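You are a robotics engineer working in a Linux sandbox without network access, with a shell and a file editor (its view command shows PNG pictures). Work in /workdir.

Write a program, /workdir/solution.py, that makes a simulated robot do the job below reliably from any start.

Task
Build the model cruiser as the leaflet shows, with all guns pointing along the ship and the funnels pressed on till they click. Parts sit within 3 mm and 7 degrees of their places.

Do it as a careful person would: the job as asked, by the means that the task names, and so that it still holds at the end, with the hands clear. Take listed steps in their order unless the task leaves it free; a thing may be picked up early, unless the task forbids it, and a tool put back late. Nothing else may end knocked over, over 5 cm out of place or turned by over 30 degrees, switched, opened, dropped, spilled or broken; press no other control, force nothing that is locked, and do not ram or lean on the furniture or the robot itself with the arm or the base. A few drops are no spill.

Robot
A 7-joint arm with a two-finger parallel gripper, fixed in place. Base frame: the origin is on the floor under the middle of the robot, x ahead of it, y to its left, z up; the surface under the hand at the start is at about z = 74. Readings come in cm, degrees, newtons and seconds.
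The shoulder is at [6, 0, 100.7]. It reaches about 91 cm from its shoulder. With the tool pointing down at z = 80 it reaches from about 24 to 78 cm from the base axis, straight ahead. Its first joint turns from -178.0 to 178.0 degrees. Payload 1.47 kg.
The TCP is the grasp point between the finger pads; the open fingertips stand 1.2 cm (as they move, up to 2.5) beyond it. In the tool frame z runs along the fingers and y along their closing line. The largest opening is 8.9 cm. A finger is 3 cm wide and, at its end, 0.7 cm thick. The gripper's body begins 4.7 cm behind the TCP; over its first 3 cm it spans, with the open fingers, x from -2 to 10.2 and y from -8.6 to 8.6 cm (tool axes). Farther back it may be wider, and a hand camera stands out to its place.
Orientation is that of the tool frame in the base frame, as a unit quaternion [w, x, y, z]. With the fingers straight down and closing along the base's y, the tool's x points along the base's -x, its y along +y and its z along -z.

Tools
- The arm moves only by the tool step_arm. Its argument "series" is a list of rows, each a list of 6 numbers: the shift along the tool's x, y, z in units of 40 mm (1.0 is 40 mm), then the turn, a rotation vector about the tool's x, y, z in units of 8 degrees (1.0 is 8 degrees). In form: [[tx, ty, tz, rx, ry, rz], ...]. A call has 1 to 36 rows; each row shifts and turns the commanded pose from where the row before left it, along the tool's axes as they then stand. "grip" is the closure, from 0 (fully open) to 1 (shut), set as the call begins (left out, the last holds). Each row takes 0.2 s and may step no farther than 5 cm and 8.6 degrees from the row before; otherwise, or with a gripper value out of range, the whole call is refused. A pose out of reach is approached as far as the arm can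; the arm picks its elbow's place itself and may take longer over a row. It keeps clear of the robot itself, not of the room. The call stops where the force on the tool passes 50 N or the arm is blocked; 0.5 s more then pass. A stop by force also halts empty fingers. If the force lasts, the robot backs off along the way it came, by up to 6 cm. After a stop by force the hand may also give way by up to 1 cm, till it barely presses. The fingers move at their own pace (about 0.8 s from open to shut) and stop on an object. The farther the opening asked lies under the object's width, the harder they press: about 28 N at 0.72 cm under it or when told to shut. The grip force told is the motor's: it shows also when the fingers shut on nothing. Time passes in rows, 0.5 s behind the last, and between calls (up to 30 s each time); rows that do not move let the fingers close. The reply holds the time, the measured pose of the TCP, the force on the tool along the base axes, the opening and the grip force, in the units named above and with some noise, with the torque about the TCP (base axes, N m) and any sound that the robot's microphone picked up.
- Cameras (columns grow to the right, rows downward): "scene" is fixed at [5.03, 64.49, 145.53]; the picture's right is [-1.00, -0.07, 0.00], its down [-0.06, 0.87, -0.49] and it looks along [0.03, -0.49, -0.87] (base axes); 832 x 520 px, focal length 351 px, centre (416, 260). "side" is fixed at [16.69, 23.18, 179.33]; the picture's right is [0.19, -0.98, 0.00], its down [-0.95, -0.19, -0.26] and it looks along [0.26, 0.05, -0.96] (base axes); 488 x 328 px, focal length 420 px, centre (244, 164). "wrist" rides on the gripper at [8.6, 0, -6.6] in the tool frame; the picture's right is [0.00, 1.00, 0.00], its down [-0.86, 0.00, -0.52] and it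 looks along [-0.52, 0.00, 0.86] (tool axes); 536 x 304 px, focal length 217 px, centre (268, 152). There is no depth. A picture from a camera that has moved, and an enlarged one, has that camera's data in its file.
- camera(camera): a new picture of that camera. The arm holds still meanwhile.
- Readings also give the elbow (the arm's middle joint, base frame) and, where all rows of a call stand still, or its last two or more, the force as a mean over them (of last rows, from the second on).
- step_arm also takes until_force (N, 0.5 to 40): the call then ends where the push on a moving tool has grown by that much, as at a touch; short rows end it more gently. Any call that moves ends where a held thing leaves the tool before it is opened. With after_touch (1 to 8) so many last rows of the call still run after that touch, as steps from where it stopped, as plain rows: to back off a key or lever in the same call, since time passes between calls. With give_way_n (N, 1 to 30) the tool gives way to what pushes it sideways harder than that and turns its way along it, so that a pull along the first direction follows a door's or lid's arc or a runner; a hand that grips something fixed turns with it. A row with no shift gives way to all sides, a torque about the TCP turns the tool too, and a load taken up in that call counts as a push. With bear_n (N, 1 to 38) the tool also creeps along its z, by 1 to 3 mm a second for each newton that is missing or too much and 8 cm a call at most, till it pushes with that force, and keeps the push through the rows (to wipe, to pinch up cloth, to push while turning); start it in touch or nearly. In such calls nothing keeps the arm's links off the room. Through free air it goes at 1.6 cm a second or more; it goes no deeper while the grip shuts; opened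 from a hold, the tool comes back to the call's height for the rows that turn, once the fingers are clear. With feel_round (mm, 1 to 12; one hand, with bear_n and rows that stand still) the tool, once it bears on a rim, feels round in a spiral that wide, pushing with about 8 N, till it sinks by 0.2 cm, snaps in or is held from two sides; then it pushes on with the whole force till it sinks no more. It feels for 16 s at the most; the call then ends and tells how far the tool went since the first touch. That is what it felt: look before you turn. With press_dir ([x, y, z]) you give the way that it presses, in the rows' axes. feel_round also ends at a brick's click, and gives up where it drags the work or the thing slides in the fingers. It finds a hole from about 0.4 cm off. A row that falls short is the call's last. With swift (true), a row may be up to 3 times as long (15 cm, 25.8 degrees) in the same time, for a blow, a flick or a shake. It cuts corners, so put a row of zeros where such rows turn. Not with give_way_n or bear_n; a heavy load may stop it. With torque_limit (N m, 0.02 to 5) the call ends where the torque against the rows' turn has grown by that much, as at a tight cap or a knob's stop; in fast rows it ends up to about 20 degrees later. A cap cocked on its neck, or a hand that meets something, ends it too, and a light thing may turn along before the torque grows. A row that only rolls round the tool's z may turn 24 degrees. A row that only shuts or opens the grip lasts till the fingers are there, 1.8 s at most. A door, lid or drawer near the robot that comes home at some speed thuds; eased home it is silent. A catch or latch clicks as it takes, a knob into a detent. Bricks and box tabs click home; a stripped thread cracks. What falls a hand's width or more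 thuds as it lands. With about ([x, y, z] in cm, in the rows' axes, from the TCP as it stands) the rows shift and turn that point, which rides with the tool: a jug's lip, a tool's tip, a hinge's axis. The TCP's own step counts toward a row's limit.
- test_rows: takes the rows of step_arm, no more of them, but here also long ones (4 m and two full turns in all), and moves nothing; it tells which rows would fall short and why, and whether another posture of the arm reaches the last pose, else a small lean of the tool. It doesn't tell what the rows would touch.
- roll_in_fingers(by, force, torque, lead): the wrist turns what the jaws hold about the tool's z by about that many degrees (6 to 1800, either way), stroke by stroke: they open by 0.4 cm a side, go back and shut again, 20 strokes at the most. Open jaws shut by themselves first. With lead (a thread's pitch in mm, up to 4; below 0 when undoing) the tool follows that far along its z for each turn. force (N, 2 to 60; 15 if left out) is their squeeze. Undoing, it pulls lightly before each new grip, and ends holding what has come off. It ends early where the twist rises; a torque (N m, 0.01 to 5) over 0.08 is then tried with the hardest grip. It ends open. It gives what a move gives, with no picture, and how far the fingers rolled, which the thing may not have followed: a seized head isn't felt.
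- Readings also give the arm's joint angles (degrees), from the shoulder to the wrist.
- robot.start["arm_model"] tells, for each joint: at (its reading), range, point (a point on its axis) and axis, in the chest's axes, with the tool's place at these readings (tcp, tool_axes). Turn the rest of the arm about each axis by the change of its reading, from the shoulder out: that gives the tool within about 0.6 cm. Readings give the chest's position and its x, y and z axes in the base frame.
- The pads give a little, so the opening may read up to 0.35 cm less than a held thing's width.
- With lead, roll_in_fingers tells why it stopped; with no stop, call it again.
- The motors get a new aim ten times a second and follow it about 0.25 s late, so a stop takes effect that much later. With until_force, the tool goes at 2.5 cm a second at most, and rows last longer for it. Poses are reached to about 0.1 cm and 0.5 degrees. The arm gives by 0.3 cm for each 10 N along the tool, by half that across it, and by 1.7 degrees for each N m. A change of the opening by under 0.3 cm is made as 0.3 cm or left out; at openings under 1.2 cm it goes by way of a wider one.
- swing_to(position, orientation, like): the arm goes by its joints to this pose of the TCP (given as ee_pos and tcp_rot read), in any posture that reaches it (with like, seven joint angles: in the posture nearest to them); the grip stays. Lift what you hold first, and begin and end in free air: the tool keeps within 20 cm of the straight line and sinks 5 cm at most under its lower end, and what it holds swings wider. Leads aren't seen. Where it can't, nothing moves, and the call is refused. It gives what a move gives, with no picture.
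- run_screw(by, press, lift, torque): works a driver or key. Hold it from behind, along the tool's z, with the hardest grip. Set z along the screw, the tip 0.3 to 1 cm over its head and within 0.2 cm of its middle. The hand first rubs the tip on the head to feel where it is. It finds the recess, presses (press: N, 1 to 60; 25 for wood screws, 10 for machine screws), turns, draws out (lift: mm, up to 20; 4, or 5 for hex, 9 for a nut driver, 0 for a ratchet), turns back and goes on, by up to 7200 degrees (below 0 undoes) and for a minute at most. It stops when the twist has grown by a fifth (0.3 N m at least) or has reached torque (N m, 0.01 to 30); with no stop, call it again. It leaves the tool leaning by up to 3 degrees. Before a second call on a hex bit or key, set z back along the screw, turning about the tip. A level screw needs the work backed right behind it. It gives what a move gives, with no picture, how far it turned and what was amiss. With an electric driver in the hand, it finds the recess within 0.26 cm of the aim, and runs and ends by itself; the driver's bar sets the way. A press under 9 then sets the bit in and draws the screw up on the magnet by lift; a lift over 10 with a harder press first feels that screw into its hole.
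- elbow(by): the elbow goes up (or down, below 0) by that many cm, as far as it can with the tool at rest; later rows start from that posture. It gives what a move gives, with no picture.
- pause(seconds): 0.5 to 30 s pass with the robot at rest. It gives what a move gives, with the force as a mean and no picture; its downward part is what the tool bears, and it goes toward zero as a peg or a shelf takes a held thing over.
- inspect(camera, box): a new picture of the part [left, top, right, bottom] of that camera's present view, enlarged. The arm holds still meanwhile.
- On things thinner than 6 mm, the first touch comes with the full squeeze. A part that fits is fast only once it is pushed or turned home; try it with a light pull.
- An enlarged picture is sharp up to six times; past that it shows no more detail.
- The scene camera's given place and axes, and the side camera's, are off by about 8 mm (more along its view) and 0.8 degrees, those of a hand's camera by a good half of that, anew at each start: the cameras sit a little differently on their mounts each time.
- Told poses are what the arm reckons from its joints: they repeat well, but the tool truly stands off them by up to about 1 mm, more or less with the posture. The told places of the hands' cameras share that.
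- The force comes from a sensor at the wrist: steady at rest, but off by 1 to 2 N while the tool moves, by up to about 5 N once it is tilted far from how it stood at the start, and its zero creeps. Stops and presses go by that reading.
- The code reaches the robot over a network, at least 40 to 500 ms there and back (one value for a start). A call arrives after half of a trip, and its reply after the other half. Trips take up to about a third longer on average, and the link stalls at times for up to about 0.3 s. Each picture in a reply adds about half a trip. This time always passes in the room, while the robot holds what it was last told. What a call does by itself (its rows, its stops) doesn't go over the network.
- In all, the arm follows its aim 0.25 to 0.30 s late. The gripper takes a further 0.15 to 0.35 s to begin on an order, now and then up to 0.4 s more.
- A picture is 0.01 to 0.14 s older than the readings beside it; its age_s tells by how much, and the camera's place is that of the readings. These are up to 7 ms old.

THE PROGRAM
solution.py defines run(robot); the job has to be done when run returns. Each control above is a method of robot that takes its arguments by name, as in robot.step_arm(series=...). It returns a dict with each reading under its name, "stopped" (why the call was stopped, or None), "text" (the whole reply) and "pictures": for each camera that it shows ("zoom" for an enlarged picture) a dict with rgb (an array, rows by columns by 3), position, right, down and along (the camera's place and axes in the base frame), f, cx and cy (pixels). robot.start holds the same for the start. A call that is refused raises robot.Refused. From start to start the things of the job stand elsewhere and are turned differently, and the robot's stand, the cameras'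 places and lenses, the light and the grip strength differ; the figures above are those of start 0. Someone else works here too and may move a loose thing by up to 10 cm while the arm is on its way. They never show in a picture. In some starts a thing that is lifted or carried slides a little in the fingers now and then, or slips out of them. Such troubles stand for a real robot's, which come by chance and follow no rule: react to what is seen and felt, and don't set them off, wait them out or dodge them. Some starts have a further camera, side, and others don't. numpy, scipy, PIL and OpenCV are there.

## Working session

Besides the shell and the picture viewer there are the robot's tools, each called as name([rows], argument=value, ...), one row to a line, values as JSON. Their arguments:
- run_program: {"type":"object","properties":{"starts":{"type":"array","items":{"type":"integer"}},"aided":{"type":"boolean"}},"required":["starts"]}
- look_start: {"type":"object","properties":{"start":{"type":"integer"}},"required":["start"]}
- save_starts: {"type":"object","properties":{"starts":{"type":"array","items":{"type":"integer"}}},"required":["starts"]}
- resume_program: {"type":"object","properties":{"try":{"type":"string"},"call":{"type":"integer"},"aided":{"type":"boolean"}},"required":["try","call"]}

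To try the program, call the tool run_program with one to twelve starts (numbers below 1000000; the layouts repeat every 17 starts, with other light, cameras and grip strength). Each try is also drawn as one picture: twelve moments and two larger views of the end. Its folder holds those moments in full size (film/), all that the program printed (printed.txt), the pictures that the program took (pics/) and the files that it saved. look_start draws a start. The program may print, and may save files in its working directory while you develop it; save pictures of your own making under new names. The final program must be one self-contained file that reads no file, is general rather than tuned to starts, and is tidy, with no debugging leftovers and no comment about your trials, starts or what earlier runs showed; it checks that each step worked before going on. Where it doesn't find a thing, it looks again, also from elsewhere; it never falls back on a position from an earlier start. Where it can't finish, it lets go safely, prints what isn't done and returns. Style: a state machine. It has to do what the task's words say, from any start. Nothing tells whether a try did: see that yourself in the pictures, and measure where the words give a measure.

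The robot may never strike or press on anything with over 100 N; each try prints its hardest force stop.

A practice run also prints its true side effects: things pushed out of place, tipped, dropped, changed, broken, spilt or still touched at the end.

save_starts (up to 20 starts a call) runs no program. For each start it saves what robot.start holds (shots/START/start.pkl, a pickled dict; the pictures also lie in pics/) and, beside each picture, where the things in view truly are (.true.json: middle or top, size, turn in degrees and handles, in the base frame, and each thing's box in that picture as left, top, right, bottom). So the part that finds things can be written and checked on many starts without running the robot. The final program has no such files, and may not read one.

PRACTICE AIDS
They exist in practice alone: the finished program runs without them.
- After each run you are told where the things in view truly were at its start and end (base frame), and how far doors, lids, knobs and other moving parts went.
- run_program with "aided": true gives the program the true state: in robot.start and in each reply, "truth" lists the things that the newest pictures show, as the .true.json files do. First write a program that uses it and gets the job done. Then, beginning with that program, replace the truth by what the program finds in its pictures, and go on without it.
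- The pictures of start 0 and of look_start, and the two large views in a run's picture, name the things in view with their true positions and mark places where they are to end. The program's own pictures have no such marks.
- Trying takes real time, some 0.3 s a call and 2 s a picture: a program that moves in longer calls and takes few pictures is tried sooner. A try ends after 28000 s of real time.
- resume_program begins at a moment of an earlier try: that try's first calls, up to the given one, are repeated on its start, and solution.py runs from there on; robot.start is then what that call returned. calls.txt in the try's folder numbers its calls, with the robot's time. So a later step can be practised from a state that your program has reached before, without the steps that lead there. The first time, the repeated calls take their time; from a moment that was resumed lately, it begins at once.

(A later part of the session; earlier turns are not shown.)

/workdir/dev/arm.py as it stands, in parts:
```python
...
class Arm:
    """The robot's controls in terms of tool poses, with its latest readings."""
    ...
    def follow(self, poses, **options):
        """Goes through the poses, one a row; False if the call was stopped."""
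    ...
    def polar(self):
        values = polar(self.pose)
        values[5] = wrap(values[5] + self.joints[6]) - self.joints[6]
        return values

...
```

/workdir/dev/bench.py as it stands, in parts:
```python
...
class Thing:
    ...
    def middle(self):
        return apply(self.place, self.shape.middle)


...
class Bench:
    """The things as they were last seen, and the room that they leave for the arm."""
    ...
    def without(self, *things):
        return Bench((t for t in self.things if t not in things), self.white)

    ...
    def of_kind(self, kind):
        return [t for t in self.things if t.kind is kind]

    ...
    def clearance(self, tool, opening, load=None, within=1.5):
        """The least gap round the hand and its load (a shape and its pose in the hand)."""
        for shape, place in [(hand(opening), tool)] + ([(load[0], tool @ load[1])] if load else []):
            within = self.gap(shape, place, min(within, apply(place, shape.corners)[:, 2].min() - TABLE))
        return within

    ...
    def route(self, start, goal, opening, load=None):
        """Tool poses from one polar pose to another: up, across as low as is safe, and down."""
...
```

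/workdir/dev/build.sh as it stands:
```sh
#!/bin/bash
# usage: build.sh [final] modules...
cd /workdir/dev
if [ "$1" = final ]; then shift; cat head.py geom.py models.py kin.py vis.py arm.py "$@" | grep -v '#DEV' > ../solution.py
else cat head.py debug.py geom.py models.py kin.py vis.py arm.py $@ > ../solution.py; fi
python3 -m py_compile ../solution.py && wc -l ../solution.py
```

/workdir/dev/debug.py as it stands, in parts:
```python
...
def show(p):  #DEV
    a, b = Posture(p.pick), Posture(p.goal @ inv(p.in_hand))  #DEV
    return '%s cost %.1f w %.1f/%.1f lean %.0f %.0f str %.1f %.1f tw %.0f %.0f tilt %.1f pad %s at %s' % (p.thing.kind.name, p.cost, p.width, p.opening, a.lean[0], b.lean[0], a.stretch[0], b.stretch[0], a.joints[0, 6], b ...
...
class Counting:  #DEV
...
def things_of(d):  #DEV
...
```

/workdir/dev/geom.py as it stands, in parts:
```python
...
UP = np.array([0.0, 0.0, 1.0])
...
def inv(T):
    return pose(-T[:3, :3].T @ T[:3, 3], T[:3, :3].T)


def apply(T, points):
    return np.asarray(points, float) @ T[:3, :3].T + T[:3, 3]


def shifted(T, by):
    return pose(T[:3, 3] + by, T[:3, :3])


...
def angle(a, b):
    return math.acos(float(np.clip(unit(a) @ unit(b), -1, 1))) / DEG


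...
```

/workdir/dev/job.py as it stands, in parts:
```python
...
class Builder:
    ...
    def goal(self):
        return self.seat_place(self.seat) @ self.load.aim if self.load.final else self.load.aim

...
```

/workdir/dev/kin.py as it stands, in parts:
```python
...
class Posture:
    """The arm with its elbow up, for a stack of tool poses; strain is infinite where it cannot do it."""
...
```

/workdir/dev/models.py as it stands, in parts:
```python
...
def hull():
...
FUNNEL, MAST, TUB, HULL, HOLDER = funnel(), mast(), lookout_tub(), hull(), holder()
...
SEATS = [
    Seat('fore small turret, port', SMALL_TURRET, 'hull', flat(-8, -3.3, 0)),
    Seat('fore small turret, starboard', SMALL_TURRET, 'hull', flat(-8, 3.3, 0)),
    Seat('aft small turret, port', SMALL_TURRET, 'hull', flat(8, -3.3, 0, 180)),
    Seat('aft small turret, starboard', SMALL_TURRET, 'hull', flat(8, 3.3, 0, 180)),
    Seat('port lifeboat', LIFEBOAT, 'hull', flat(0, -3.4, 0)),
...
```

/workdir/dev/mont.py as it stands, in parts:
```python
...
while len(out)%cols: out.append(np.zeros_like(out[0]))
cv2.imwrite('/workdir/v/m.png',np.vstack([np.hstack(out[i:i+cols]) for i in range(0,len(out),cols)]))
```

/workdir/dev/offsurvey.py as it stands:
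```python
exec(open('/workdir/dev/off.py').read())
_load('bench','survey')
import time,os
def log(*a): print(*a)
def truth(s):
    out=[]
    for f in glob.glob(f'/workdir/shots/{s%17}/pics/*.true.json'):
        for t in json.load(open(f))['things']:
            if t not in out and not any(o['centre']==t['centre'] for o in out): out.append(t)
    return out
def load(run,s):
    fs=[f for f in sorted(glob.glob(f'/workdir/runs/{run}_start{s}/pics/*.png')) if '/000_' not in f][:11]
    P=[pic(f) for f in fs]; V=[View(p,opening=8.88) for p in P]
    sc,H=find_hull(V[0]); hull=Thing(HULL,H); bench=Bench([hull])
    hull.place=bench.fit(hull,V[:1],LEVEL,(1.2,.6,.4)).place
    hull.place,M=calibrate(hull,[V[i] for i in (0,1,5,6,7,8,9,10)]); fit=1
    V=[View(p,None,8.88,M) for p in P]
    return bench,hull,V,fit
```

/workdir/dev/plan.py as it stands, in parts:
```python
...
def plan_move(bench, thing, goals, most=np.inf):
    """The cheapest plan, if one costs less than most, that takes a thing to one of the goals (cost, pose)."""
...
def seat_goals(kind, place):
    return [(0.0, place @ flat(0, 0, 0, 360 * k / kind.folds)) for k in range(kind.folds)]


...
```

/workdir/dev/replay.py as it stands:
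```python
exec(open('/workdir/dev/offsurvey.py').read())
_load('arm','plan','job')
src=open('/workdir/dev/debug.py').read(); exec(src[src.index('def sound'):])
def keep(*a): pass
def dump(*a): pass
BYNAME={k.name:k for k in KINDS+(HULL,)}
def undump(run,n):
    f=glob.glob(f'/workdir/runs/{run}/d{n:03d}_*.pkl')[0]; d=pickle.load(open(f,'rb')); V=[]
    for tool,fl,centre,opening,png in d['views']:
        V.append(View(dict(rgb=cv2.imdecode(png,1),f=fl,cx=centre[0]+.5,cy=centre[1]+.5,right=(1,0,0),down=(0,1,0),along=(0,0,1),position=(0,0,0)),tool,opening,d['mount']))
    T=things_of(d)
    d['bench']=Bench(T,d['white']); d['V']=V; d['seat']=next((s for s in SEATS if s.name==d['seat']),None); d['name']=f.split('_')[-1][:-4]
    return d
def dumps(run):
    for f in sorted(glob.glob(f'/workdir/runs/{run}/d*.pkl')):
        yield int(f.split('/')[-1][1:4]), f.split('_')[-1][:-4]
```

```bash
cd /workdir; W=170 dev/lg 021_start26 'PLAN|DOWN|CHECK|PRESS|DROPPED|NO|GRIP|SLID|WRONG|GIVEN|MISSED|SEARCHED|FOUND' | head -120
```

```text
=== /workdir/runs/021_start26
SEARCHED []
PLAN small turret cost 0.2 w 1.9/3.6 lean 0 0 str 49.7 53.3 tw -126 -75 tilt 0.0 pad [0.  0.  2.8] at [14.24 56.06 74.8 ] True
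GRIP 1.88 1.9 22.7 [-0.03  0.02 -0.01]
DOWN 0.053 [ 0.2 -0.4  0.7] True 
CHECK fore small turret, port True 0.837 [ 0.    0.01  0.02  0.14 -0.11 -0.14  0.  ] [0.02 0.23]
PLAN small turret cost 0.5 w 1.9/3.6 lean 0 0 str 37.7 59.6 tw -73 -77 tilt 0.0 pad [0.  0.  2.8] at [28.71 39.61 74.75] True
GRIP 1.88 1.9 22.5 [-0.11  0.03  0.09]
DOWN 0.036 [-0.5 -0.7  3.4] False 
CHECK fore small turret, starboard True 0.833 [0.02 0.02 0.05 0.44 0.15 0.05 0.  ] [0.05 0.47]
PLAN small turret cost 0.7 w 1.9/3.6 lean 0 0 str 32.7 51.3 tw 102 89 tilt 0.0 pad [0.  0.  2.8] at [29.41 32.46 74.74] True
GRIP 1.88 1.9 22.4 [ 0.01 -0.07 -0.06]
DOWN 0.055 [ 0.1 -0.2  1. ] True 
CHECK aft small turret, port True 0.836 [ 0.01 -0.    0.04  0.24 -0.09 -0.24 -0.  ] [0.05 0.35]
PLAN small turret cost 8.2 w 4.3/6.0 lean 7 8 str 62.9 62.3 tw -159 -1 tilt 0.0 pad [-0.7 -1.   3. ] at [37.46 67.49 74.79] True
GRIP 4.29 4.3 18.9 [-0.01 -0.01  0.  ]
DOWN 0.019 [ 0.  -0.1  1.1] True 
CHECK aft small turret, starboard True 0.884 [-0.01  0.03  0.01  0.53 -0.3  -0.15  0.01] [0.03 0.63]
PLAN lifeboat cost 0.3 w 1.6/3.3 lean 0 0 str 46.1 51.7 tw -24 97 tilt 0.0 pad [0.  0.  2.8] at [20.45 51.71 74.74] True
SEARCHED []
PLAN lifeboat cost 0.5 w 1.6/3.3 lean 0 0 str 40.8 51.7 tw -38 -83 tilt 0.0 pad [0.  0.  2.8] at [21.92 45.72 74.75] True
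GRIP 1.57 1.6 19.4 [-0.   -0.09 -0.06]
DOWN -0.005 [0.1 0.  0.8] True 
CHECK port lifeboat True 0.968 [ 0.    0.02 -0.    0.21  0.17  0.13  0.  ] [0.02 0.3 ]
PLAN lifeboat cost 2.0 w 1.6/3.3 lean 15 15 str 63.2 58.0 tw 54 -96 tilt 0.0 pad [-1.4  0.   2.9] at [68.14 41.29 74.8 ] True
GRIP 1.57 1.6 19.1 [0.03 0.03 0.07]
DOWN 0.015 [1.  0.5 1.3] True 
CHECK starboard lifeboat True 0.979 [-0.01 -0.01  0.01  0.08  0.39  0.18  0.01] [0.02 0.44]
PLAN twin turret cost 0.2 w 3.0/4.7 lean 0 0 str 43.1 59.5 tw -97 -68 tilt 0.0 pad [0.  0.  2.8] at [ 6.64 50.54 74.92] True
GRIP 2.99 3.0 21.3 [ 0.03 -0.08  0.06]
DOWN 0.038 [-0.9  2.2  3.2] False 
CHECK fore twin turret True 0.835 [-0.02  0.01  0.07 -0.04 -0.32 -0.9  -0.  ] [0.09 0.95]
PLAN twin turret cost 0.9 w 3.0/4.7 lean 0 0 str 38.5 55.4 tw 153 -99 tilt 0.0 pad [0.  0.  2.8] at [52.11 11.53 74.92] True
GRIP 2.99 3.0 22.2 [ 0.08 -0.09 -0.  ]
DOWN 0.04 [-0.3  0.1  0.9] True 
CHECK aft twin turret True 0.858 [-0.01  0.03  0.07  0.3   0.12 -0.11 -0.  ] [0.08 0.34]
PLAN deckhouse cost 4.0 w 5.9/7.6 lean 0 0 str 44.8 55.4 tw 12 8 tilt 0.0 pad [-0.   1.3  4.3] at [36.86 41.8  75.39] True
GRIP 5.89 5.88 20.2 [-0.04  0.04  0.07]
DOWN -0.019 [-1.1 -1.7  3.8] False 
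CHECK deckhouse True 0.874 [ 0.04  0.   -0.01  0.58 -0.42 -0.09  0.01] [0.04 0.73]
PLAN bridge cost 0.3 w 3.5/5.2 lean 0 0 str 40.8 57.0 tw 134 15 tilt 0.0 pad [-0.   0.2  2.8] at [14.78 47.57 74.97] True
GRIP 3.48 3.5 20.9 [ 0.    0.03 -0.05]
DOWN 0.025 [ 0.  -0.3  1. ] True 
CHECK bridge True 0.92 [ 0.03  0.    0.01  0.11 -0.23  0.25 -0.  ] [0.04 0.36]
PLAN wheelhouse cost 0.6 w 2.1/3.8 lean 0 0 str 34.1 57.2 tw 116 15 tilt 0.0 pad [ 0.  -0.   2.8] at [41.79 21.29 74.86] True
GRIP 2.12 2.14 16.6 [ 0.02 -0.03  0.08]
SLID wheelhouse [-0.09  0.05  0.33  0.21 -0.1  -0.58]
DOWN -0.07 [-0.2 -0.6  1. ] True 
CHECK wheelhouse True 0.931 [-0.04  0.01 -0.05  0.47 -0.3   0.16  0.01] [0.07 0.58]
PLAN funnel cost 6.0 w 2.4/4.1 lean 37 52 str 48.6 56.0 tw 26 -123 tilt 0.0 pad [-2.1  0.   4.1] at [38.32 29.17 75.25] True
GRIP 2.44 2.4 21.7 [-0.01  0.04 -0.08]
DOWN 0.127 [-0.2 -0.3  1.9] True 
PRESS 0.016 [-0.6 -0.6  2.3] True snap heard: snap
CHECK fore funnel True 0.835 [-0.01 -0.01  0.03  0.01 -0.13  0.34  0.  ] [0.04 0.14]
PLAN funnel cost 6.1 w 2.4/4.1 lean 38 52 str 32.9 56.9 tw -39 -124 tilt 0.0 pad [-2.1  0.   4.1] at [17.4  38.57 75.18] True
GRIP 2.44 2.4 22.5 [-0.02  0.04 -0.08]
NOT THERE [ 0.26 -0.11  1.2   0.63 -0.14  0.05] [[  32.3    41.45    0.     80.05   51.69   80.39 -122.48]] t: 607.6
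SLID funnel [ 1.47  0.02 -0.33 -0.17  1.18 -0.7 ]
NOT THERE [-0.06  0.59  1.45  0.03 -0.91  0.59] [[78.03 47.14  0.   77.85 -7.26 92.02 -9.8 ]] t: 619.1
SLID funnel [ 0.45 -0.   -0.58 -0.1  13.75  0.01]
NOT THERE [ 0.66 -0.81 -1.49  0.63 -0.87  0.89] [[ 98.5   30.46   0.   109.05 -47.07  57.83 130.59]] t: 628.6
SLID funnel [ -0.55   0.    -1.13  -0.01 -19.81   0.15]
DOWN -0.067 [-0.4 -0.1  2. ] True 
PLAN funnel cost 0.2 w 2.4/4.1 lean 0 0 str 37.5 55.7 tw 7 96 tilt 0.0 pad [0.  0.  4.9] at [23.46 41.48 76.7 ] True
SEARCHED []
PLAN funnel cost 6.0 w 2.4/4.1 lean 38 52 str 39.5 56.9 tw 42 -124 tilt 0.0 pad [-2.1  0.   4.1] at [22.5  42.   75.25] True
GRIP 2.44 2.4 22.5 [0.01 0.01 0.06]
DROPPED funnel GRASP [22.52 42.   78.67] 
SEARCHED []
PLAN funnel cost 6.0 w 2.4/4.1 lean 38 52 str 39.4 56.9 tw 42 -124 tilt 0.0 pad [-2.1  0.   4.1] at [22.3  42.09 75.24] True
GRIP 2.44 2.4 21.9 [-0.02  0.05 -0.04]
FOUND AGAIN 0.623 [ 44.13  48.93  81.     0.     0.   -44.83]
FOUND AGAIN 0.626 [ 44.14  48.95  81.    -0.    -0.   -44.96]
SLID funnel [-0.39  0.01  0.23 -0.01  0.26  0.45]
FOUND AGAIN 0.628 [ 44.08  48.92  81.    -0.     0.   -44.9 ]
DOWN 0.085 [ 0.1 -0.4  0.7] True 
PLAN funnel cost 6.0 w 2.4/4.1 lean 37 53 str 57.6 56.9 tw -10 -124 tilt 0.0 pad [-2.1  0.   4.1] at [19.23 45.73 75.24] True
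GRIP 2.44 2.4 21.5 [-0.08  0.03 -0.05]
FOUND AGAIN 0.623 [ 44.11  48.96  81.     0.     0.   -44.88]
FOUND AGAIN 0.616 [ 44.13  48.94  81.    -0.    -0.   -44.87]
FOUND AGAIN 0.632 [ 44.04  48.99  81.    -0.     0.   -44.84]
DOWN -0.015 [-0.2 -0.2  0.8] True 
PLAN funnel cost 6.0 w 2.4/4.1 lean 37 53 str 57.6 56.9 tw -10 -124 tilt 0.0 pad [-2.1  0.   4.1] at [19.23 45.73 75.24] True
GRIP 2.44 2.4 22.4 [-0.04 -0.02  0.02]
FOUND AGAIN 0.627 [ 44.06  48.95  81.    -0.     0.   -44.84]
FOUND AGAIN 0.626 [ 44.07  49.    81.    -0.     0.   -44.92]
FOUND AGAIN 0.634 [ 44.06  48.96  81.     0.     0.   -44.93]
DOWN 0.101 [-0.3 -0.5  0.2] True 
PLAN funnel cost 6.0 w 2.4/4.1 lean 37 53 str 57.6 56.8 tw -10 -124 tilt 0.0 pad [-2.1  0.   4.1] at [19.23 45.73 75.24] True
GRIP 2.44 2.4 21.5 [ 0.04 -0.01  0.03]
FOUND AGAIN 0.621 [ 44.14  48.99  81.    -0.     0.   -44.82]
FOUND AGAIN 0.621 [ 44.12  48.93  81.    -0.     0.   -44.86]
FOUND AGAIN 0.634 [ 44.01  48.97  81.     0.     0.   -44.94]
DOWN 0.011 [-0.1 -0.3  1.3] True 
PLAN funnel cost 6.0 w 2.4/4.1 lean 37 53 str 57.6 56.8 tw -10 -124 tilt 0.0 pad [-2.1  0.   4.1] at [19.23 45.73 75.24] True
GRIP 2.44 2.4 22.0 [-0.02 -0.01 -0.01]
FOUND AGAIN 0.625 [ 44.13  48.97  81.     0.     0.   -44.85]
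FOUND AGAIN 0.619 [ 44.13  48.98  81.    -0.     0.   -44.93]
FOUND AGAIN 0.628 [ 44.07  49.01  81.    -0.     0.   -44.85]
DOWN -0.067 [ 0.2 -0.1  0.9] True 
PLAN funnel cost 6.0 w 2.4/4.1 lean 37 53 str 57.6 56.9 tw -10 -124 tilt 0.0 pad [-2.1  0.   4.1] at [19.23 45.73 75.24] True
GRIP 2.44 2.4 21.8 [ 0.01  0.02 -0.03]
FOUND AGAIN 0.625 [ 44.1   49.    81.     0.     0.   -44.88]
FOUND AGAIN 0.623 [ 44.18  48.95  81.    -0.     0.   -44.84]
FOUND AGAIN 0.625 [ 44.07  48.97  81.    -0.     0.   -44.8 ]
DOWN -0.026 [ 0.3 -0.3  0.8] True 
GIVEN UP middle funnel
PLAN funnel cost 6.0 w 2.4/4.1 lean 37 53 str 57.6 58.1 tw -10 -125 tilt 0.0 pad [-2.1  0.   4.1] at [19.23 45.73 75.24] True
GRIP 2.44 2.4 22.2 [ 0.    0.03 -0.05]
FOUND AGAIN 0.623 [ 44.14  48.95  81.    -0.     0.   -44.84]
FOUND AGAIN 0.616 [ 44.09  48.99  81.     0.     0.   -44.89]
FOUND AGAIN 0.63 [ 44.07  48.99  81.    -0.     0.   -44.86]
DOWN -0.044 [ 0.3 -0.5  0.5] True 
PLAN funnel cost 6.0 w 2.4/4.1 lean 37 53 str 57.6 58.1 tw -10 -125 tilt 0.0 pad [-2.1  0.   4.1] at [19.23 45.73 75.24] True
GRIP 2.44 2.4 22.2 [-0.    0.03  0.03]
FOUND AGAIN 0.624 [ 44.08  48.96  81.    -0.     0.   -44.9 ]
SLID funnel [-0.38  0.    0.3   0.05  1.01  0.52]
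FOUND AGAIN 0.616 [ 44.2   48.97  81.    -0.     0.   -44.93]
FOUND AGAIN 0.629 [ 44.08  48.94  81.01  -0.    -0.   -44.78]
DOWN 0.016 [ 0.5 -0.4  0.9] True 
```

```bash
cd /workdir; n=$(grep -n "PLAN funnel cost 6.1" runs/021_start26/log.txt | head -1 | cut -d: -f1); sed -n "$((n-12)),$((n+95))p" runs/021_start26/log.txt | cut -c1-230
```

```text
  41.7 PRESS 0.016 [-0.6 -0.6  2.3] True snap heard: snap
  41.7 STATE RELEASE fore funnel 341
  41.7    . [43.14 50.07 87.5 ] w 3.25 0.1 F [-0.3 -0.2  1. ] j [  28.   42.   12.   84.   47.   71. -120.]  
  41.7    . [46.   47.26 90.49] w 3.25 0.1 F [-0.6 -0.3  0.9] j [  25.   41.   11.   80.   45.   77. -118.]  
  41.7 STATE CHECK fore funnel 343
  41.7    . [45.97 47.29 90.5 ] w 3.25 0.1 F [-0.6 -0.3  0.9] j [  25.   41.   11.   80.   45.   77. -118.]  
  41.8    dump 38
  42.5 SHIP 0.805 [ 0.04  0.06  0.02 -0.05  0.16 -0.17  0.  ]
  42.5 BASE 0.885 [ 0.01 -0.   -0.02 -0.02 -0.02 -0.06 -0.01]
  42.6 CHECK fore funnel True 0.835 [-0.01 -0.01  0.03  0.01 -0.13  0.34  0.  ] [0.04 0.14]
  42.6    kept 49
  42.6 STATE CHOOSE fore funnel 346
  43.9 PLAN funnel cost 6.1 w 2.4/4.1 lean 38 52 str 32.9 56.9 tw -39 -124 tilt 0.0 pad [-2.1  0.   4.1] at [17.4  38.57 75.18] True
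  43.9 STATE APPROACH middle funnel 346
  44.0    . [12.85 38.26 81.06] w 3.25 0.1 F [-0.2 -0.5  0.7] j [ 58.   8.  39. 143. -60.  52. -41.]  
  44.0    . [12.86 38.26 81.04] w 4.12 0.1 F [-0.2 -0.5  0.6] j [ 58.   8.  39. 143. -60.  52. -41.]  
  44.0    . [12.86 38.25 81.04] w 4.12 0.0 F [-0.3 -0.5  0.7] j [ 58.   8.  39. 143. -60.  52. -41.]  
  44.0 SEEN 0.725 0.859 [ 0.07  0.1   0.05 -0.01  0.23 -0.05  0.  ]
  44.0    kept 50
  44.0 STATE GRASP middle funnel 350
  44.0    . [14.39 38.45 79.27] w 4.12 0.1 F [-0.2 -0.3  0.5] j [ 56.  11.  37. 142. -65.  50. -39.]  
  44.0    . [16.01 38.52 77.14] w 4.12 0.0 F [-0.1 -0.6  0.6] j [ 56.  15.  34. 142. -70.  49. -36.]  
  44.0    . [16.   38.52 77.14] w 2.44 22.5 F [ 0.  -0.6  0.6] j [ 56.  15.  34. 142. -70.  49. -36.]  
  44.0 GRIP 2.44 2.4 22.5 [-0.02  0.04 -0.08]
  44.0    . [15.96 38.54 80.62] w 2.44 22.3 F [ 0.  -0.5  0.3] j [ 54.   8.  36. 143. -62.  48. -43.]  
  44.0 STATE CARRY middle funnel 354
  44.1    . [47.08 46.13 90.16] w 2.44 22.1 F [ 6.8 -9.3  8.1] j [  25.   42.    9.   80.   47.   78. -121.]  
  44.1 NOT THERE [ 0.26 -0.11  1.2   0.63 -0.14  0.05] [[  32.3    41.45    0.     80.05   51.69   80.39 -122.48]] t: 607.6
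ee_pos: [47.08, 46.13, 90.16]
tcp_rot: [-0.408, 0.344, 0.828, 0.174]
wrist_force: [6.8, -9.3, 8.1]
moment: [0.15, 0.09, -0.01]
gripper_width: 2.44
gripper_force: 22.1
joint angles: [25.3, 41.5, 8.7, 80.0, 46.6, 78.1, -120.7]
elbow: [26.69, 10.71, 119.21]
joints allow a turn about the tool's z of: [300.0, -60.0]
chest position: [0.01, -0.04, 100.71]
chest axes: [[1.0, 0.0, -0.0001], [0.0, 1.0, 0.0004], [0.0001, -0.0004, 1.0]]
  44.1 STATE RETHINK middle funnel 355
  44.2 STATE CARRY middle funnel 355
  44.2    . [45.85 47.21 89.39] w 2.44 21.4 F [ 3.9 -4.5  4.6] j [  26.   42.    9.   81.   47.   77. -120.]  
  44.2 STATE ALIGN middle funnel 356
  44.2    . [45.85 47.2  89.37] w 2.44 22.2 F [ 3.9 -4.5  4.4] j [  26.   42.    9.   81.   47.   77. -120.]  
  44.2    dump 39
  44.7 HELD 0.368 [ 0.65  0.02 -1.11 -0.17  1.18 -0.7   0.  ]
  44.7 SLID funnel [ 1.47  0.02 -0.33 -0.17  1.18 -0.7 ]
  44.7 STATE RETHINK middle funnel 359
  44.7 STATE CARRY middle funnel 359
  44.8    . [18.64 48.12 80.48] w 2.44 22.0 F [-2.8  3.6 23.2] j [ 72.  48.  10.  76. -13.  94.  -6.]  
  44.8 NOT THERE [-0.06  0.59  1.45  0.03 -0.91  0.59] [[78.03 47.14  0.   77.85 -7.26 92.02 -9.8 ]] t: 619.1
ee_pos: [18.64, 48.12, 80.48]
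tcp_rot: [0.221, 0.668, 0.675, -0.223]
wrist_force: [-2.8, 3.6, 23.2]
moment: [0.11, 0.24, -0.04]
gripper_width: 2.44
gripper_force: 22.0
joint angles: [71.9, 47.5, 10.0, 75.7, -12.7, 94.0, -6.2]
elbow: [12.91, 24.1, 116.7]
joints allow a turn about the tool's z of: [220.0, -190.0]
chest position: [-0.02, -0.04, 100.71]
chest axes: [[1.0, 0.0, 0.0002], [0.0, 1.0, 0.0003], [-0.0002, -0.0003, 1.0]]
  44.8 STATE RETHINK middle funnel 360
  44.9 STATE CARRY middle funnel 360
  44.9    . [18.87 47.32 79.54] w 2.44 22.4 F [-7.7  1.7 27.4] j [ 71.  48.  10.  77. -12.  93.  -6.]  
  44.9 STATE ALIGN middle funnel 361
  44.9    . [18.93 47.25 79.45] w 2.44 21.4 F [-7.1  1.5 26.4] j [ 71.  48.  10.  77. -13.  93.  -6.]  
  44.9    dump 40
  45.5 HELD 0.355 [ 0.45 -0.   -0.58 -0.1  -1.25  0.02 -0.03]
  45.5 SLID funnel [ 0.45 -0.   -0.58 -0.1  13.75  0.01]
  45.5 STATE RETHINK middle funnel 364
  45.6 STATE CARRY middle funnel 364
  45.6    . [11.01 51.97 78.39] w 2.44 21.3 F [ 0.  -0.4  0.4] j [112.  32. -16. 111. -40.  52. 127.]  
  45.6 NOT THERE [ 0.66 -0.81 -1.49  0.63 -0.87  0.89] [[ 98.5   30.46   0.   109.05 -47.07  57.83 130.59]] t: 628.6
ee_pos: [11.01, 51.97, 78.39]
tcp_rot: [0.007, 0.941, 0.006, 0.339]
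wrist_force: [0.0, -0.4, 0.4]
moment: [0.03, 0.05, 0.02]
gripper_width: 2.44
gripper_force: 21.3
joint angles: [112.1, 32.5, -15.6, 111.0, -40.3, 52.2, 127.0]
elbow: [-0.21, 19.1, 122.69]
joints allow a turn about the tool's z of: [60.0, -310.0]
chest position: [-0.0, -0.01, 100.71]
chest axes: [[1.0, 0.0, 0.0], [0.0, 1.0, 0.0], [0.0, 0.0, 1.0]]
  45.6 STATE RETHINK middle funnel 365
  45.7 STATE CARRY middle funnel 365
  45.8    . [24.43 41.02 81.39] w 2.41 21.1 F [-0.4  0.   0.5] j [  35.   17.   17.  128.   42.   50. -125.]  
  45.8    . [24.86 40.64 79.99] w 2.41 21.6 F [-0.2 -0.4  0.9] j [  33.   20.   18.  128.   44.   50. -134.]  
  45.8 STATE ALIGN middle funnel 367
  45.8    . [24.85 40.66 79.97] w 2.41 21.7 F [-0.4 -0.3  0.8] j [  33.   20.   18.  128.   44.   50. -134.]  
  45.8    dump 41
  46.3 HELD 0.453 [  0.48   0.    -1.61  -0.01 -19.81   0.15  -0.01]
  46.3 SLID funnel [ -0.55   0.    -1.13  -0.01 -19.81   0.15]
  46.3 ERROR 1.981 [-1.98  0.02  2.22  0.06 19.75 -0.28]
  46.4    . [24.17 41.12 77.73] w 2.41 20.7 F [-0.4  0.   0.9] j [  24.   34.   20.  121.   52.   63. -147.]  
  46.4    . [23.97 41.15 77.68] w 2.41 21.0 F [-0.4 -0.2  1. ] j [  25.   33.   20.  121.   52.   62. -147.]  
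  46.4    . [24.14 41.09 77.7 ] w 2.41 21.2 F [-0.5 -0.3  0.9] j [  24.   34.   20.  121.   52.   62. -147.]  
  46.4 LEFT [-0.03  0.01]
  46.4 STATE LOWER middle funnel 373
  46.4    . [24.16 41.07 77.12] w 2.41 20.6 F [-0.4 -0.1  2. ] j [  24.   34.   20.  120.   51.   62. -147.] stopped in row 8: the force on the tool changed by as much as was asked; the commanded pose now lies on the row's line, a
  46.4 DOWN -0.067 [-0.4 -0.1  2. ] True 
  46.4 STATE RELEASE middle funnel 374
  46.4    . [24.16 41.07 77.13] w 3.19 0.2 F [-0.3 -0.1  1. ] j [  24.   34.   20.  120.   51.   62. -147.]  
  46.4    . [27.89 39.02 79.76] w 3.19 0.2 F [-0.4 -0.1  0.7] j [  21.   32.   18.  118.   47.   68. -145.]  
  46.4 STATE CHOOSE middle funnel 376
  48.4 PLAN funnel cost 0.2 w 2.4/4.1 lean 0 0 str 37.5 55.7 tw 7 96 tilt 0.0 pad [0.  0.  4.9] at [23.46 41.48 76.7 ] True
  48.4 STATE APPROACH middle funnel 376
```

```bash
cd /workdir; cat > /tmp/dv.py <<'E'
import sys
exec(open('/workdir/dev/replay.py').read())
run=sys.argv[1]; ims=[]
for n in sys.argv[2:]:
    d=undump(run,int(n))
    for v in d['V'][:2]:
        im=v.raw[:,:,::-1].copy(); cv2.putText(im,n,(4,16),0,.55,(0,0,255),2); ims.append(im)
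while len(ims)%2: ims.append(np.zeros_like(ims[0]))
cv2.imwrite('/workdir/v/m.png',np.vstack([np.hstack(ims[i:i+2]) for i in range(0,len(ims),2)]))
E
cp /tmp/dv.py dev/dv.py; python3 dev/dv.py 021_start26 38 39 40 41
```

```text
(no output)
```

View /workdir/v/m.png

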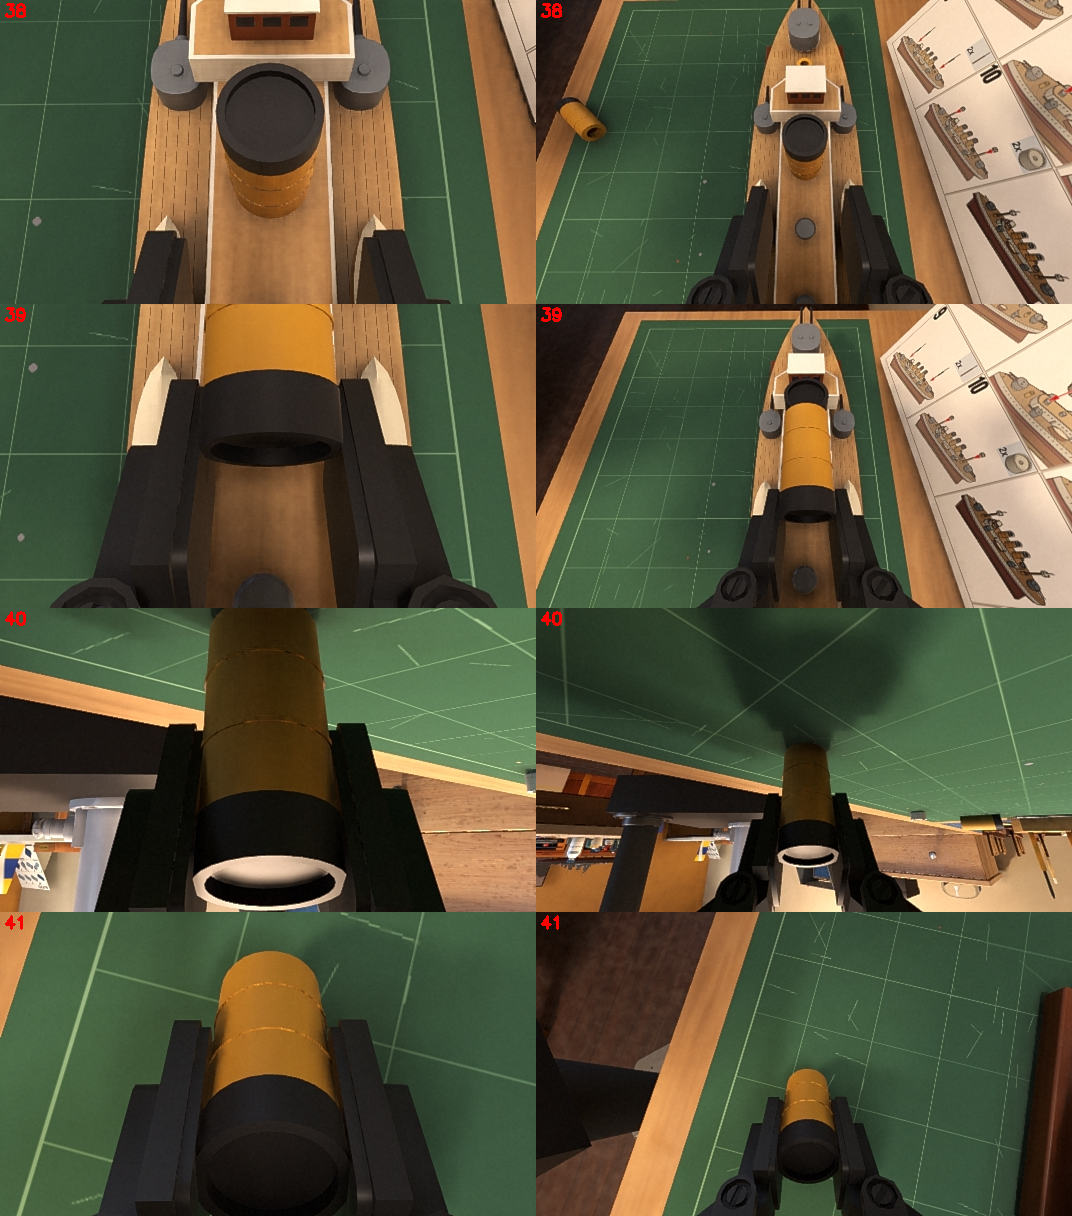

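```bash
cd /workdir; ls runs/021_start26 | grep -v -E '^(k|d|c)[0-9]' ; sed -n 350,362p runs/021_start26/calls.txt | cut -c1-1500; ls runs/021_start26/film; cat dev/offsurvey.py
```

```text
calls.txt
film
film.png
log.txt
pics
printed.txt
solution.py
350 591.9 s inspect
351 593.2 s step_arm
352 596.0 s step_arm
353 598.2 s step_arm
354 599.9 s step_arm
355 607.6 s step_arm
356 609.5 s step_arm
357 610.6 s pause
358 610.7 s inspect
359 610.8 s inspect
360 619.1 s step_arm
361 621.0 s step_arm
362 622.1 s pause
00_0s.png
01_56s.png
02_115s.png
03_167s.png
04_268s.png
05_415s.png
06_642s.png
07_839s.png
08_1061s.png
09_1248s.png
10_1536s.png
11_1842s.png
exec(open('/workdir/dev/off.py').read())
_load('bench','survey')
import time,os
def log(*a): print(*a)
def truth(s):
    out=[]
    for f in glob.glob(f'/workdir/shots/{s%17}/pics/*.true.json'):
        for t in json.load(open(f))['things']:
            if t not in out and not any(o['centre']==t['centre'] for o in out): out.append(t)
    return out
def load(run,s):
    fs=[f for f in sorted(glob.glob(f'/workdir/runs/{run}_start{s}/pics/*.png')) if '/000_' not in f][:11]
    P=[pic(f) for f in fs]; V=[View(p,opening=8.88) for p in P]
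    sc,H=find_hull(V[0]); hull=Thing(HULL,H); bench=Bench([hull])
    hull.place=bench.fit(hull,V[:1],LEVEL,(1.2,.6,.4)).place
    hull.place,M=calibrate(hull,[V[i] for i in (0,1,5,6,7,8,9,10)]); fit=1
    V=[View(p,None,8.88,M) for p in P]
    return bench,hull,V,fit
```

```bash
cd /workdir; cat > /tmp/t1.py <<'E'
exec(open('/workdir/dev/replay.py').read())
d=pickle.load(open('/workdir/runs/021_start26/c0346.pkl','rb')); B=Bench(things_of(d),d['white'])
built={t.seat.name if t.seat else 'hull':t for t in B.things if t.seat or t.kind is HULL}
seat=SEATS[12]; goals=seat_goals(FUNNEL,built['deckhouse'].place@seat.offset)
th=min([t for t in B.of_kind(FUNNEL) if not t.seat],key=lambda t:np.linalg.norm(t.middle[:2]-(17.4,38.6)))
p=plan_move(B,th,goals); print(show(p))
B2=B.without(th)
a=shifted(p.pick,3.5*UP); b=shifted(p.goal@inv(p.in_hand),2.2*UP)
R=B2.route(polar(a),polar(b),2.44,(FUNNEL.shape,p.in_hand))
H=B.hull.place
for T in R:
    f=T@p.in_hand
    print(T[:3,3].round(1),'foot in hull',apply(inv(H),f[:3,3]).round(1),'tilt %.0f'%angle(f[:3,2],UP),'gap %.2f'%B2.clearance(T,2.44,(FUNNEL.shape,p.in_hand),3), Posture(T).joints[0].round())
E
python3 /tmp/t1.py
```

```text
funnel cost 6.1 w 2.4/4.1 lean 38 52 str 32.9 56.9 tw -39 -124 tilt 0.0 pad [-2.1  0.   4.1] at [17.402 38.569 75.176]
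[15.9 38.5 81.8] foot in hull [ -9.9 -24.2  -1.3] tilt 90 gap 3.00 [ 91.   4.   0. 144. -57.  46. -47.]
[15.9 38.5 83.5] foot in hull [ -9.9 -24.2   0.4] tilt 90 gap 3.00 [ 91.   2.   0. 144. -55.  48. -50.]
[15.9 38.5 86.3] foot in hull [ -9.9 -24.2   3.2] tilt 90 gap 3.00 [ 92.  -3.   0. 144. -52.  51. -54.]
[15.9 38.5 89.1] foot in hull [ -9.9 -24.2   6. ] tilt 90 gap 3.00 [ 93.  -7.   0. 143. -49.  54. -59.]
[15.9 38.5 91.9] foot in hull [ -9.9 -24.2   8.8] tilt 90 gap 3.00 [ 93. -10.   0. 142. -46.  58. -62.]
[15.9 38.5 93.5] foot in hull [ -9.9 -24.2  10.5] tilt 90 gap 3.00 [ 94. -12.   0. 140. -45.  60. -65.]
[15.9 38.5 94.7] foot in hull [ -9.9 -24.2  11.6] tilt 90 gap 3.00 [ 94. -13.   0. 140. -44.  61. -66.]
[16.3 38.8 94.7] foot in hull [ -9.9 -23.7  11.5] tilt 88 gap 3.00 [ 92. -13.   0. 139. -43.  60. -67.]
[17.  39.2 94.7] foot in hull [ -9.7 -23.   11.3] tilt 86 gap 3.00 [ 90. -12.   0. 139. -40.  58. -69.]
[18.1 39.9 94.7] foot in hull [ -9.5 -21.9  11.1] tilt 82 gap 3.00 [ 86. -12.   0. 137. -37.  55. -72.]
[19.2 40.6 94.7] foot in hull [ -9.3 -20.8  10.8] tilt 78 gap 3.00 [ 83. -11.   0. 136. -32.  53. -76.]
[20.4 41.3 94.7] foot in hull [ -9.  -19.7  10.6] tilt 74 gap 3.00 [ 79. -10.   0. 134. -27.  51. -79.]
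[21.6 41.9 94.7] foot in hull [ -8.7 -18.5  10.3] tilt 70 gap 3.00 [ 76.  -8.   0. 133. -22.  49. -83.]
[22.8 42.5 94.7] foot in hull [ -8.4 -17.4  10.1] tilt 66 gap 3.00 [ 73.  -7.   0. 131. -17.  48. -88.]
[24.1 43.1 94.7] foot in hull [ -8.1 -16.3   9.9] tilt 62 gap 3.00 [ 70.  -5.   0. 129. -11.  48. -92.]
[25.4 43.6 94.7] foot in hull [ -7.7 -15.2   9.7] tilt 58 gap 3.00 [ 67.  -3.   0. 127.  -5.  48. -96.]
[26.7 44.1 94.7] foot in hull [ -7.3 -14.1   9.6] tilt 54 gap 3.00 [  65.   -1.    0.  124.    1.   48. -100.]
[28.1 44.5 94.7] foot in hull [ -6.9 -13.    9.4] tilt 50 gap 3.00 [  62.    1.    0.  122.    6.   49. -104.]
[29.5 45.  94.7] foot in hull [ -6.5 -11.9   9.3] tilt 46 gap 3.00 [  59.    3.    0.  119.   11.   51. -107.]
[30.9 45.3 94.7] foot in hull [ -6.  -10.8   9.2] tilt 42 gap 3.00 [  57.    6.    0.  116.   16.   53. -110.]
[32.3 45.7 94.7] foot in hull [-5.5 -9.7  9.1] tilt 38 gap 3.00 [  54.    8.    0.  113.   21.   55. -113.]
[33.8 46.  94.7] foot in hull [-4.9 -8.6  9. ] tilt 33 gap 3.00 [  51.   11.    0.  110.   25.   58. -115.]
[35.3 46.2 94.7] foot in hull [-4.3 -7.5  9. ] tilt 29 gap 3.00 [  49.   14.    0.  106.   29.   61. -117.]
[36.8 46.4 94.7] foot in hull [-3.7 -6.4  9. ] tilt 25 gap 2.89 [  46.   17.    0.  103.   33.   64. -118.]
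[38.3 46.6 94.7] foot in hull [-3.  -5.3  9. ] tilt 21 gap 2.61 [  43.   20.    0.   99.   36.   67. -119.]
[39.9 46.7 94.7] foot in hull [-2.3 -4.2  9. ] tilt 17 gap 1.93 [  41.   23.    0.   95.   39.   70. -120.]
[41.5 46.8 94.7] foot in hull [-1.5 -3.2  9.1] tilt 13 gap 1.37 [  39.   27.    0.   91.   42.   74. -120.]
[43.1 46.9 94.7] foot in hull [-0.7 -2.1  9.2] tilt 8 gap 1.33 [  36.   30.    0.   87.   45.   77. -120.]
[44.7 46.8 94.7] foot in hull [ 0.1 -1.   9.3] tilt 4 gap 1.50 [  34.   34.    0.   82.   48.   81. -119.]
[45.6 46.8 94.7] foot in hull [ 0.6 -0.4  9.3] tilt 2 gap 1.73 [  33.   36.    0.   80.   50.   83. -119.]
[46.3 46.8 94.7] foot in hull [ 1.  -0.   9.4] tilt 0 gap 2.05 [  32.   38.    0.   78.   51.   84. -118.]
[46.3 46.8 93.7] foot in hull [ 1.  -0.   8.4] tilt 0 gap 2.05 [  32.   39.    0.   78.   51.   83. -119.]
[46.3 46.8 92.2] foot in hull [ 1.  -0.   6.9] tilt 0 gap 2.05 [  32.   40.    0.   79.   51.   82. -120.]
[46.3 46.8 90.7] foot in hull [ 1.  -0.   5.4] tilt 0 gap 2.05 [  32.   41.    0.   80.   51.   81. -122.]
[46.3 46.8 89.7] foot in hull [ 1.  -0.   4.4] tilt 0 gap 1.60 [  32.   41.    0.   80.   52.   80. -122.]
```

```bash
cd /workdir; cat >> /tmp/t1.py <<'E'
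open('/workdir/dev/e5.py','w').write('ROUTE=np.array(%r)\n'%np.array(R).round(5).tolist()+'''
def run(robot):
    robot=Counting(robot)
    arm=Arm(robot)
    def snap(n):
        p=robot.camera(camera='wrist')
    snap(0)
    arm.follow(list(ROUTE[:31])); snap(1)
    robot.camera(camera='scene')
    for T in ROUTE[31:]:
        arm.follow([T]); snap(2)
''')
E
python3 /tmp/t1.py >/dev/null; dev/build.sh bench.py survey.py plan.py job.py e5.py
```

```text
1916 ../solution.py
```

resume_program(try="021_start26", call=354)

```text
start 26: the program ran to its end; ended at 611 s after 12 calls; force stops 0; side effects: cr funnel0 is still touched; picture: runs/022_start26/film.png
truly, at the start (base frame, cm): cruiser hull middle [44.2, 48.8, 78.3], turned -45.0 degrees; small turret middle [37.6, 67.4, 74.7], turned -44.0 degrees; small turret middle [14.4, 56.0, 74.7], turned 27.0 degrees; small turret middle [29.5, 32.5, 74.7], turned 133.0 degrees; small turret middle [28.8, 39.6, 74.7], turned -48.0 degrees; twin turret middle [6.8, 50.5, 74.8], turned 4.0 degrees; lifeboat middle [20.5, 51.7, 74.7], turned 98.0 degrees; twin turret middle [52.1, 11.5, 74.8], turned -140.0 degrees; lifeboat middle [68.2, 41.2, 74.7], turned -12.0 degrees; deckhouse middle [36.9, 41.8, 75.4], turned -47.0 degrees; bridge middle [14.9, 47.6, 75.0], turned -145.0 degrees; wheelhouse middle [41.8, 21.3, 74.9], turned 5.0 degrees; mast middle [58.1, 17.4, 80.5], turned -67.0 degrees; lookout tub middle [36.1, 23.3, 74.6], turned 92.0 degrees; mast middle [62.5, 19.3, 80.5], turned -67.0 degrees; lookout tub middle [23.8, 68.8, 74.6], turned 108.0 degrees
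truly, at the end (base frame, cm): cruiser hull middle [44.2, 48.8, 78.3], turned -45.0 degrees; small turret middle [53.0, 44.8, 81.7], turned 135.0 degrees; small turret middle [35.5, 52.9, 81.7], turned -45.0 degrees; small turret middle [48.3, 40.1, 81.7], turned 135.0 degrees; small turret middle [40.2, 57.6, 81.7], turned -45.0 degrees; twin turret middle [30.6, 62.4, 82.2], turned -46.0 degrees; lifeboat middle [41.8, 46.4, 81.7], turned 135.0 degrees; twin turret middle [57.9, 35.2, 82.2], turned 135.0 degrees; lifeboat middle [46.6, 51.2, 81.7], turned 135.0 degrees; deckhouse middle [44.2, 48.8, 82.4], turned -45.0 degrees; bridge middle [38.1, 55.1, 84.2], turned -45.0 degrees; wheelhouse middle [38.2, 55.0, 85.7], turned 135.0 degrees; mast middle [58.1, 17.4, 80.5], turned -67.0 degrees; lookout tub middle [36.1, 23.3, 74.6], turned 92.0 degrees; mast middle [62.5, 19.3, 80.5], turned -67.0 degrees; lookout tub middle [23.8, 68.8, 74.6], turned 108.0 degrees
```

```bash
cd /workdir; cut -c1-200 runs/022_start26/log.txt; ls runs/022_start26/pics | grep png; cat dev/mont.py; python3 dev/mont.py 2 $(ls runs/022_start26/pics/*.png | grep -v 000_)
```

```text
   0.8    . [15.97 38.54 80.63] w 2.44 21.9 F [ 0.  -0.5  0.3] j [ 54.   8.  36. 143. -62.  48. -43.]  
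   0.8    . [46.33 46.67 94.73] w 2.44 22.4 F [-0.3 -0.2  0.9] j [  26.   38.    8.   78.   47.   82. -117.]  
   0.9    . [46.23 46.91 93.65] w 2.44 22.2 F [-0.2 -0.2  1.1] j [  27.   39.    8.   79.   47.   81. -118.]  
   0.9    . [46.51 46.6  92.47] w 2.44 22.5 F [ 1.7 -1.4  6.4] j [  26.   40.    8.   79.   47.   80. -119.]  
   0.9    . [46.09 46.98 90.38] w 2.44 22.3 F [-0.1 -0.5  0.9] j [  27.   41.    8.   80.   47.   78. -120.]  
   0.9    . [46.23 46.86 89.85] w 2.44 22.3 F [-1.2  0.   4. ] j [  26.   42.    8.   80.   47.   78. -121.]  
400_wrist.png
403_wrist.png
404_scene.png
406_wrist.png
408_wrist.png
410_wrist.png
412_wrist.png
import sys,cv2,numpy as np,os
# usage: mont.py cols scale files...
cols=int(sys.argv[1]); sc=float(sys.argv[2]); fs=sys.argv[3:]
ims=[cv2.imread(f) for f in fs]
w,h=int(ims[0].shape[1]*sc),int(ims[0].shape[0]*sc)
out=[]
for f,i in zip(fs,ims):
    i=cv2.resize(i,(w,h),interpolation=cv2.INTER_AREA if i.shape[1]>w else cv2.INTER_CUBIC)
    cv2.putText(i,os.path.basename(f)[:-4][:14],(2,12),0,0.45,(255,0,255),1); out.append(i)
while len(out)%cols: out.append(np.zeros_like(out[0]))
cv2.imwrite('/workdir/v/m.png',np.vstack([np.hstack(out[i:i+cols]) for i in range(0,len(out),cols)]))Traceback (most recent call last):
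  File "/workdir/dev/mont.py", line 3, in <module>
    cols=int(sys.argv[1]); sc=float(sys.argv[2]); fs=sys.argv[3:]
                              ~~~~~^^^^^^^^^^^^^
ValueError: could not convert string to float: 'runs/022_start26/pics/400_wrist.png'
```

View /workdir/v/m.png

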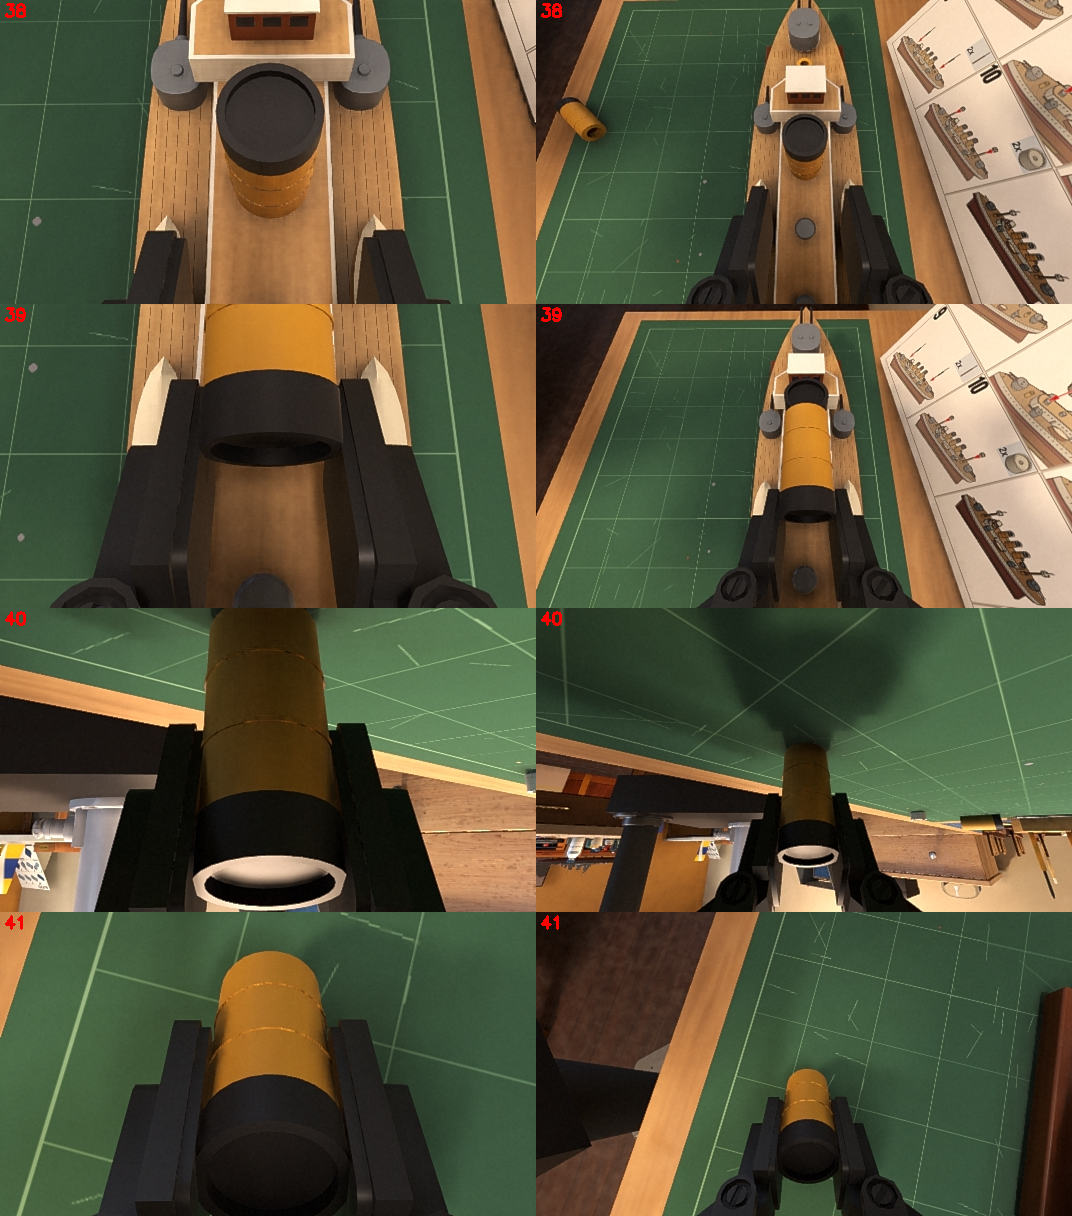

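```bash
cd /workdir; python3 dev/mont.py 2 1 $(ls runs/022_start26/pics/*wrist.png | grep -v 000_)
```

```text
(no output)
```

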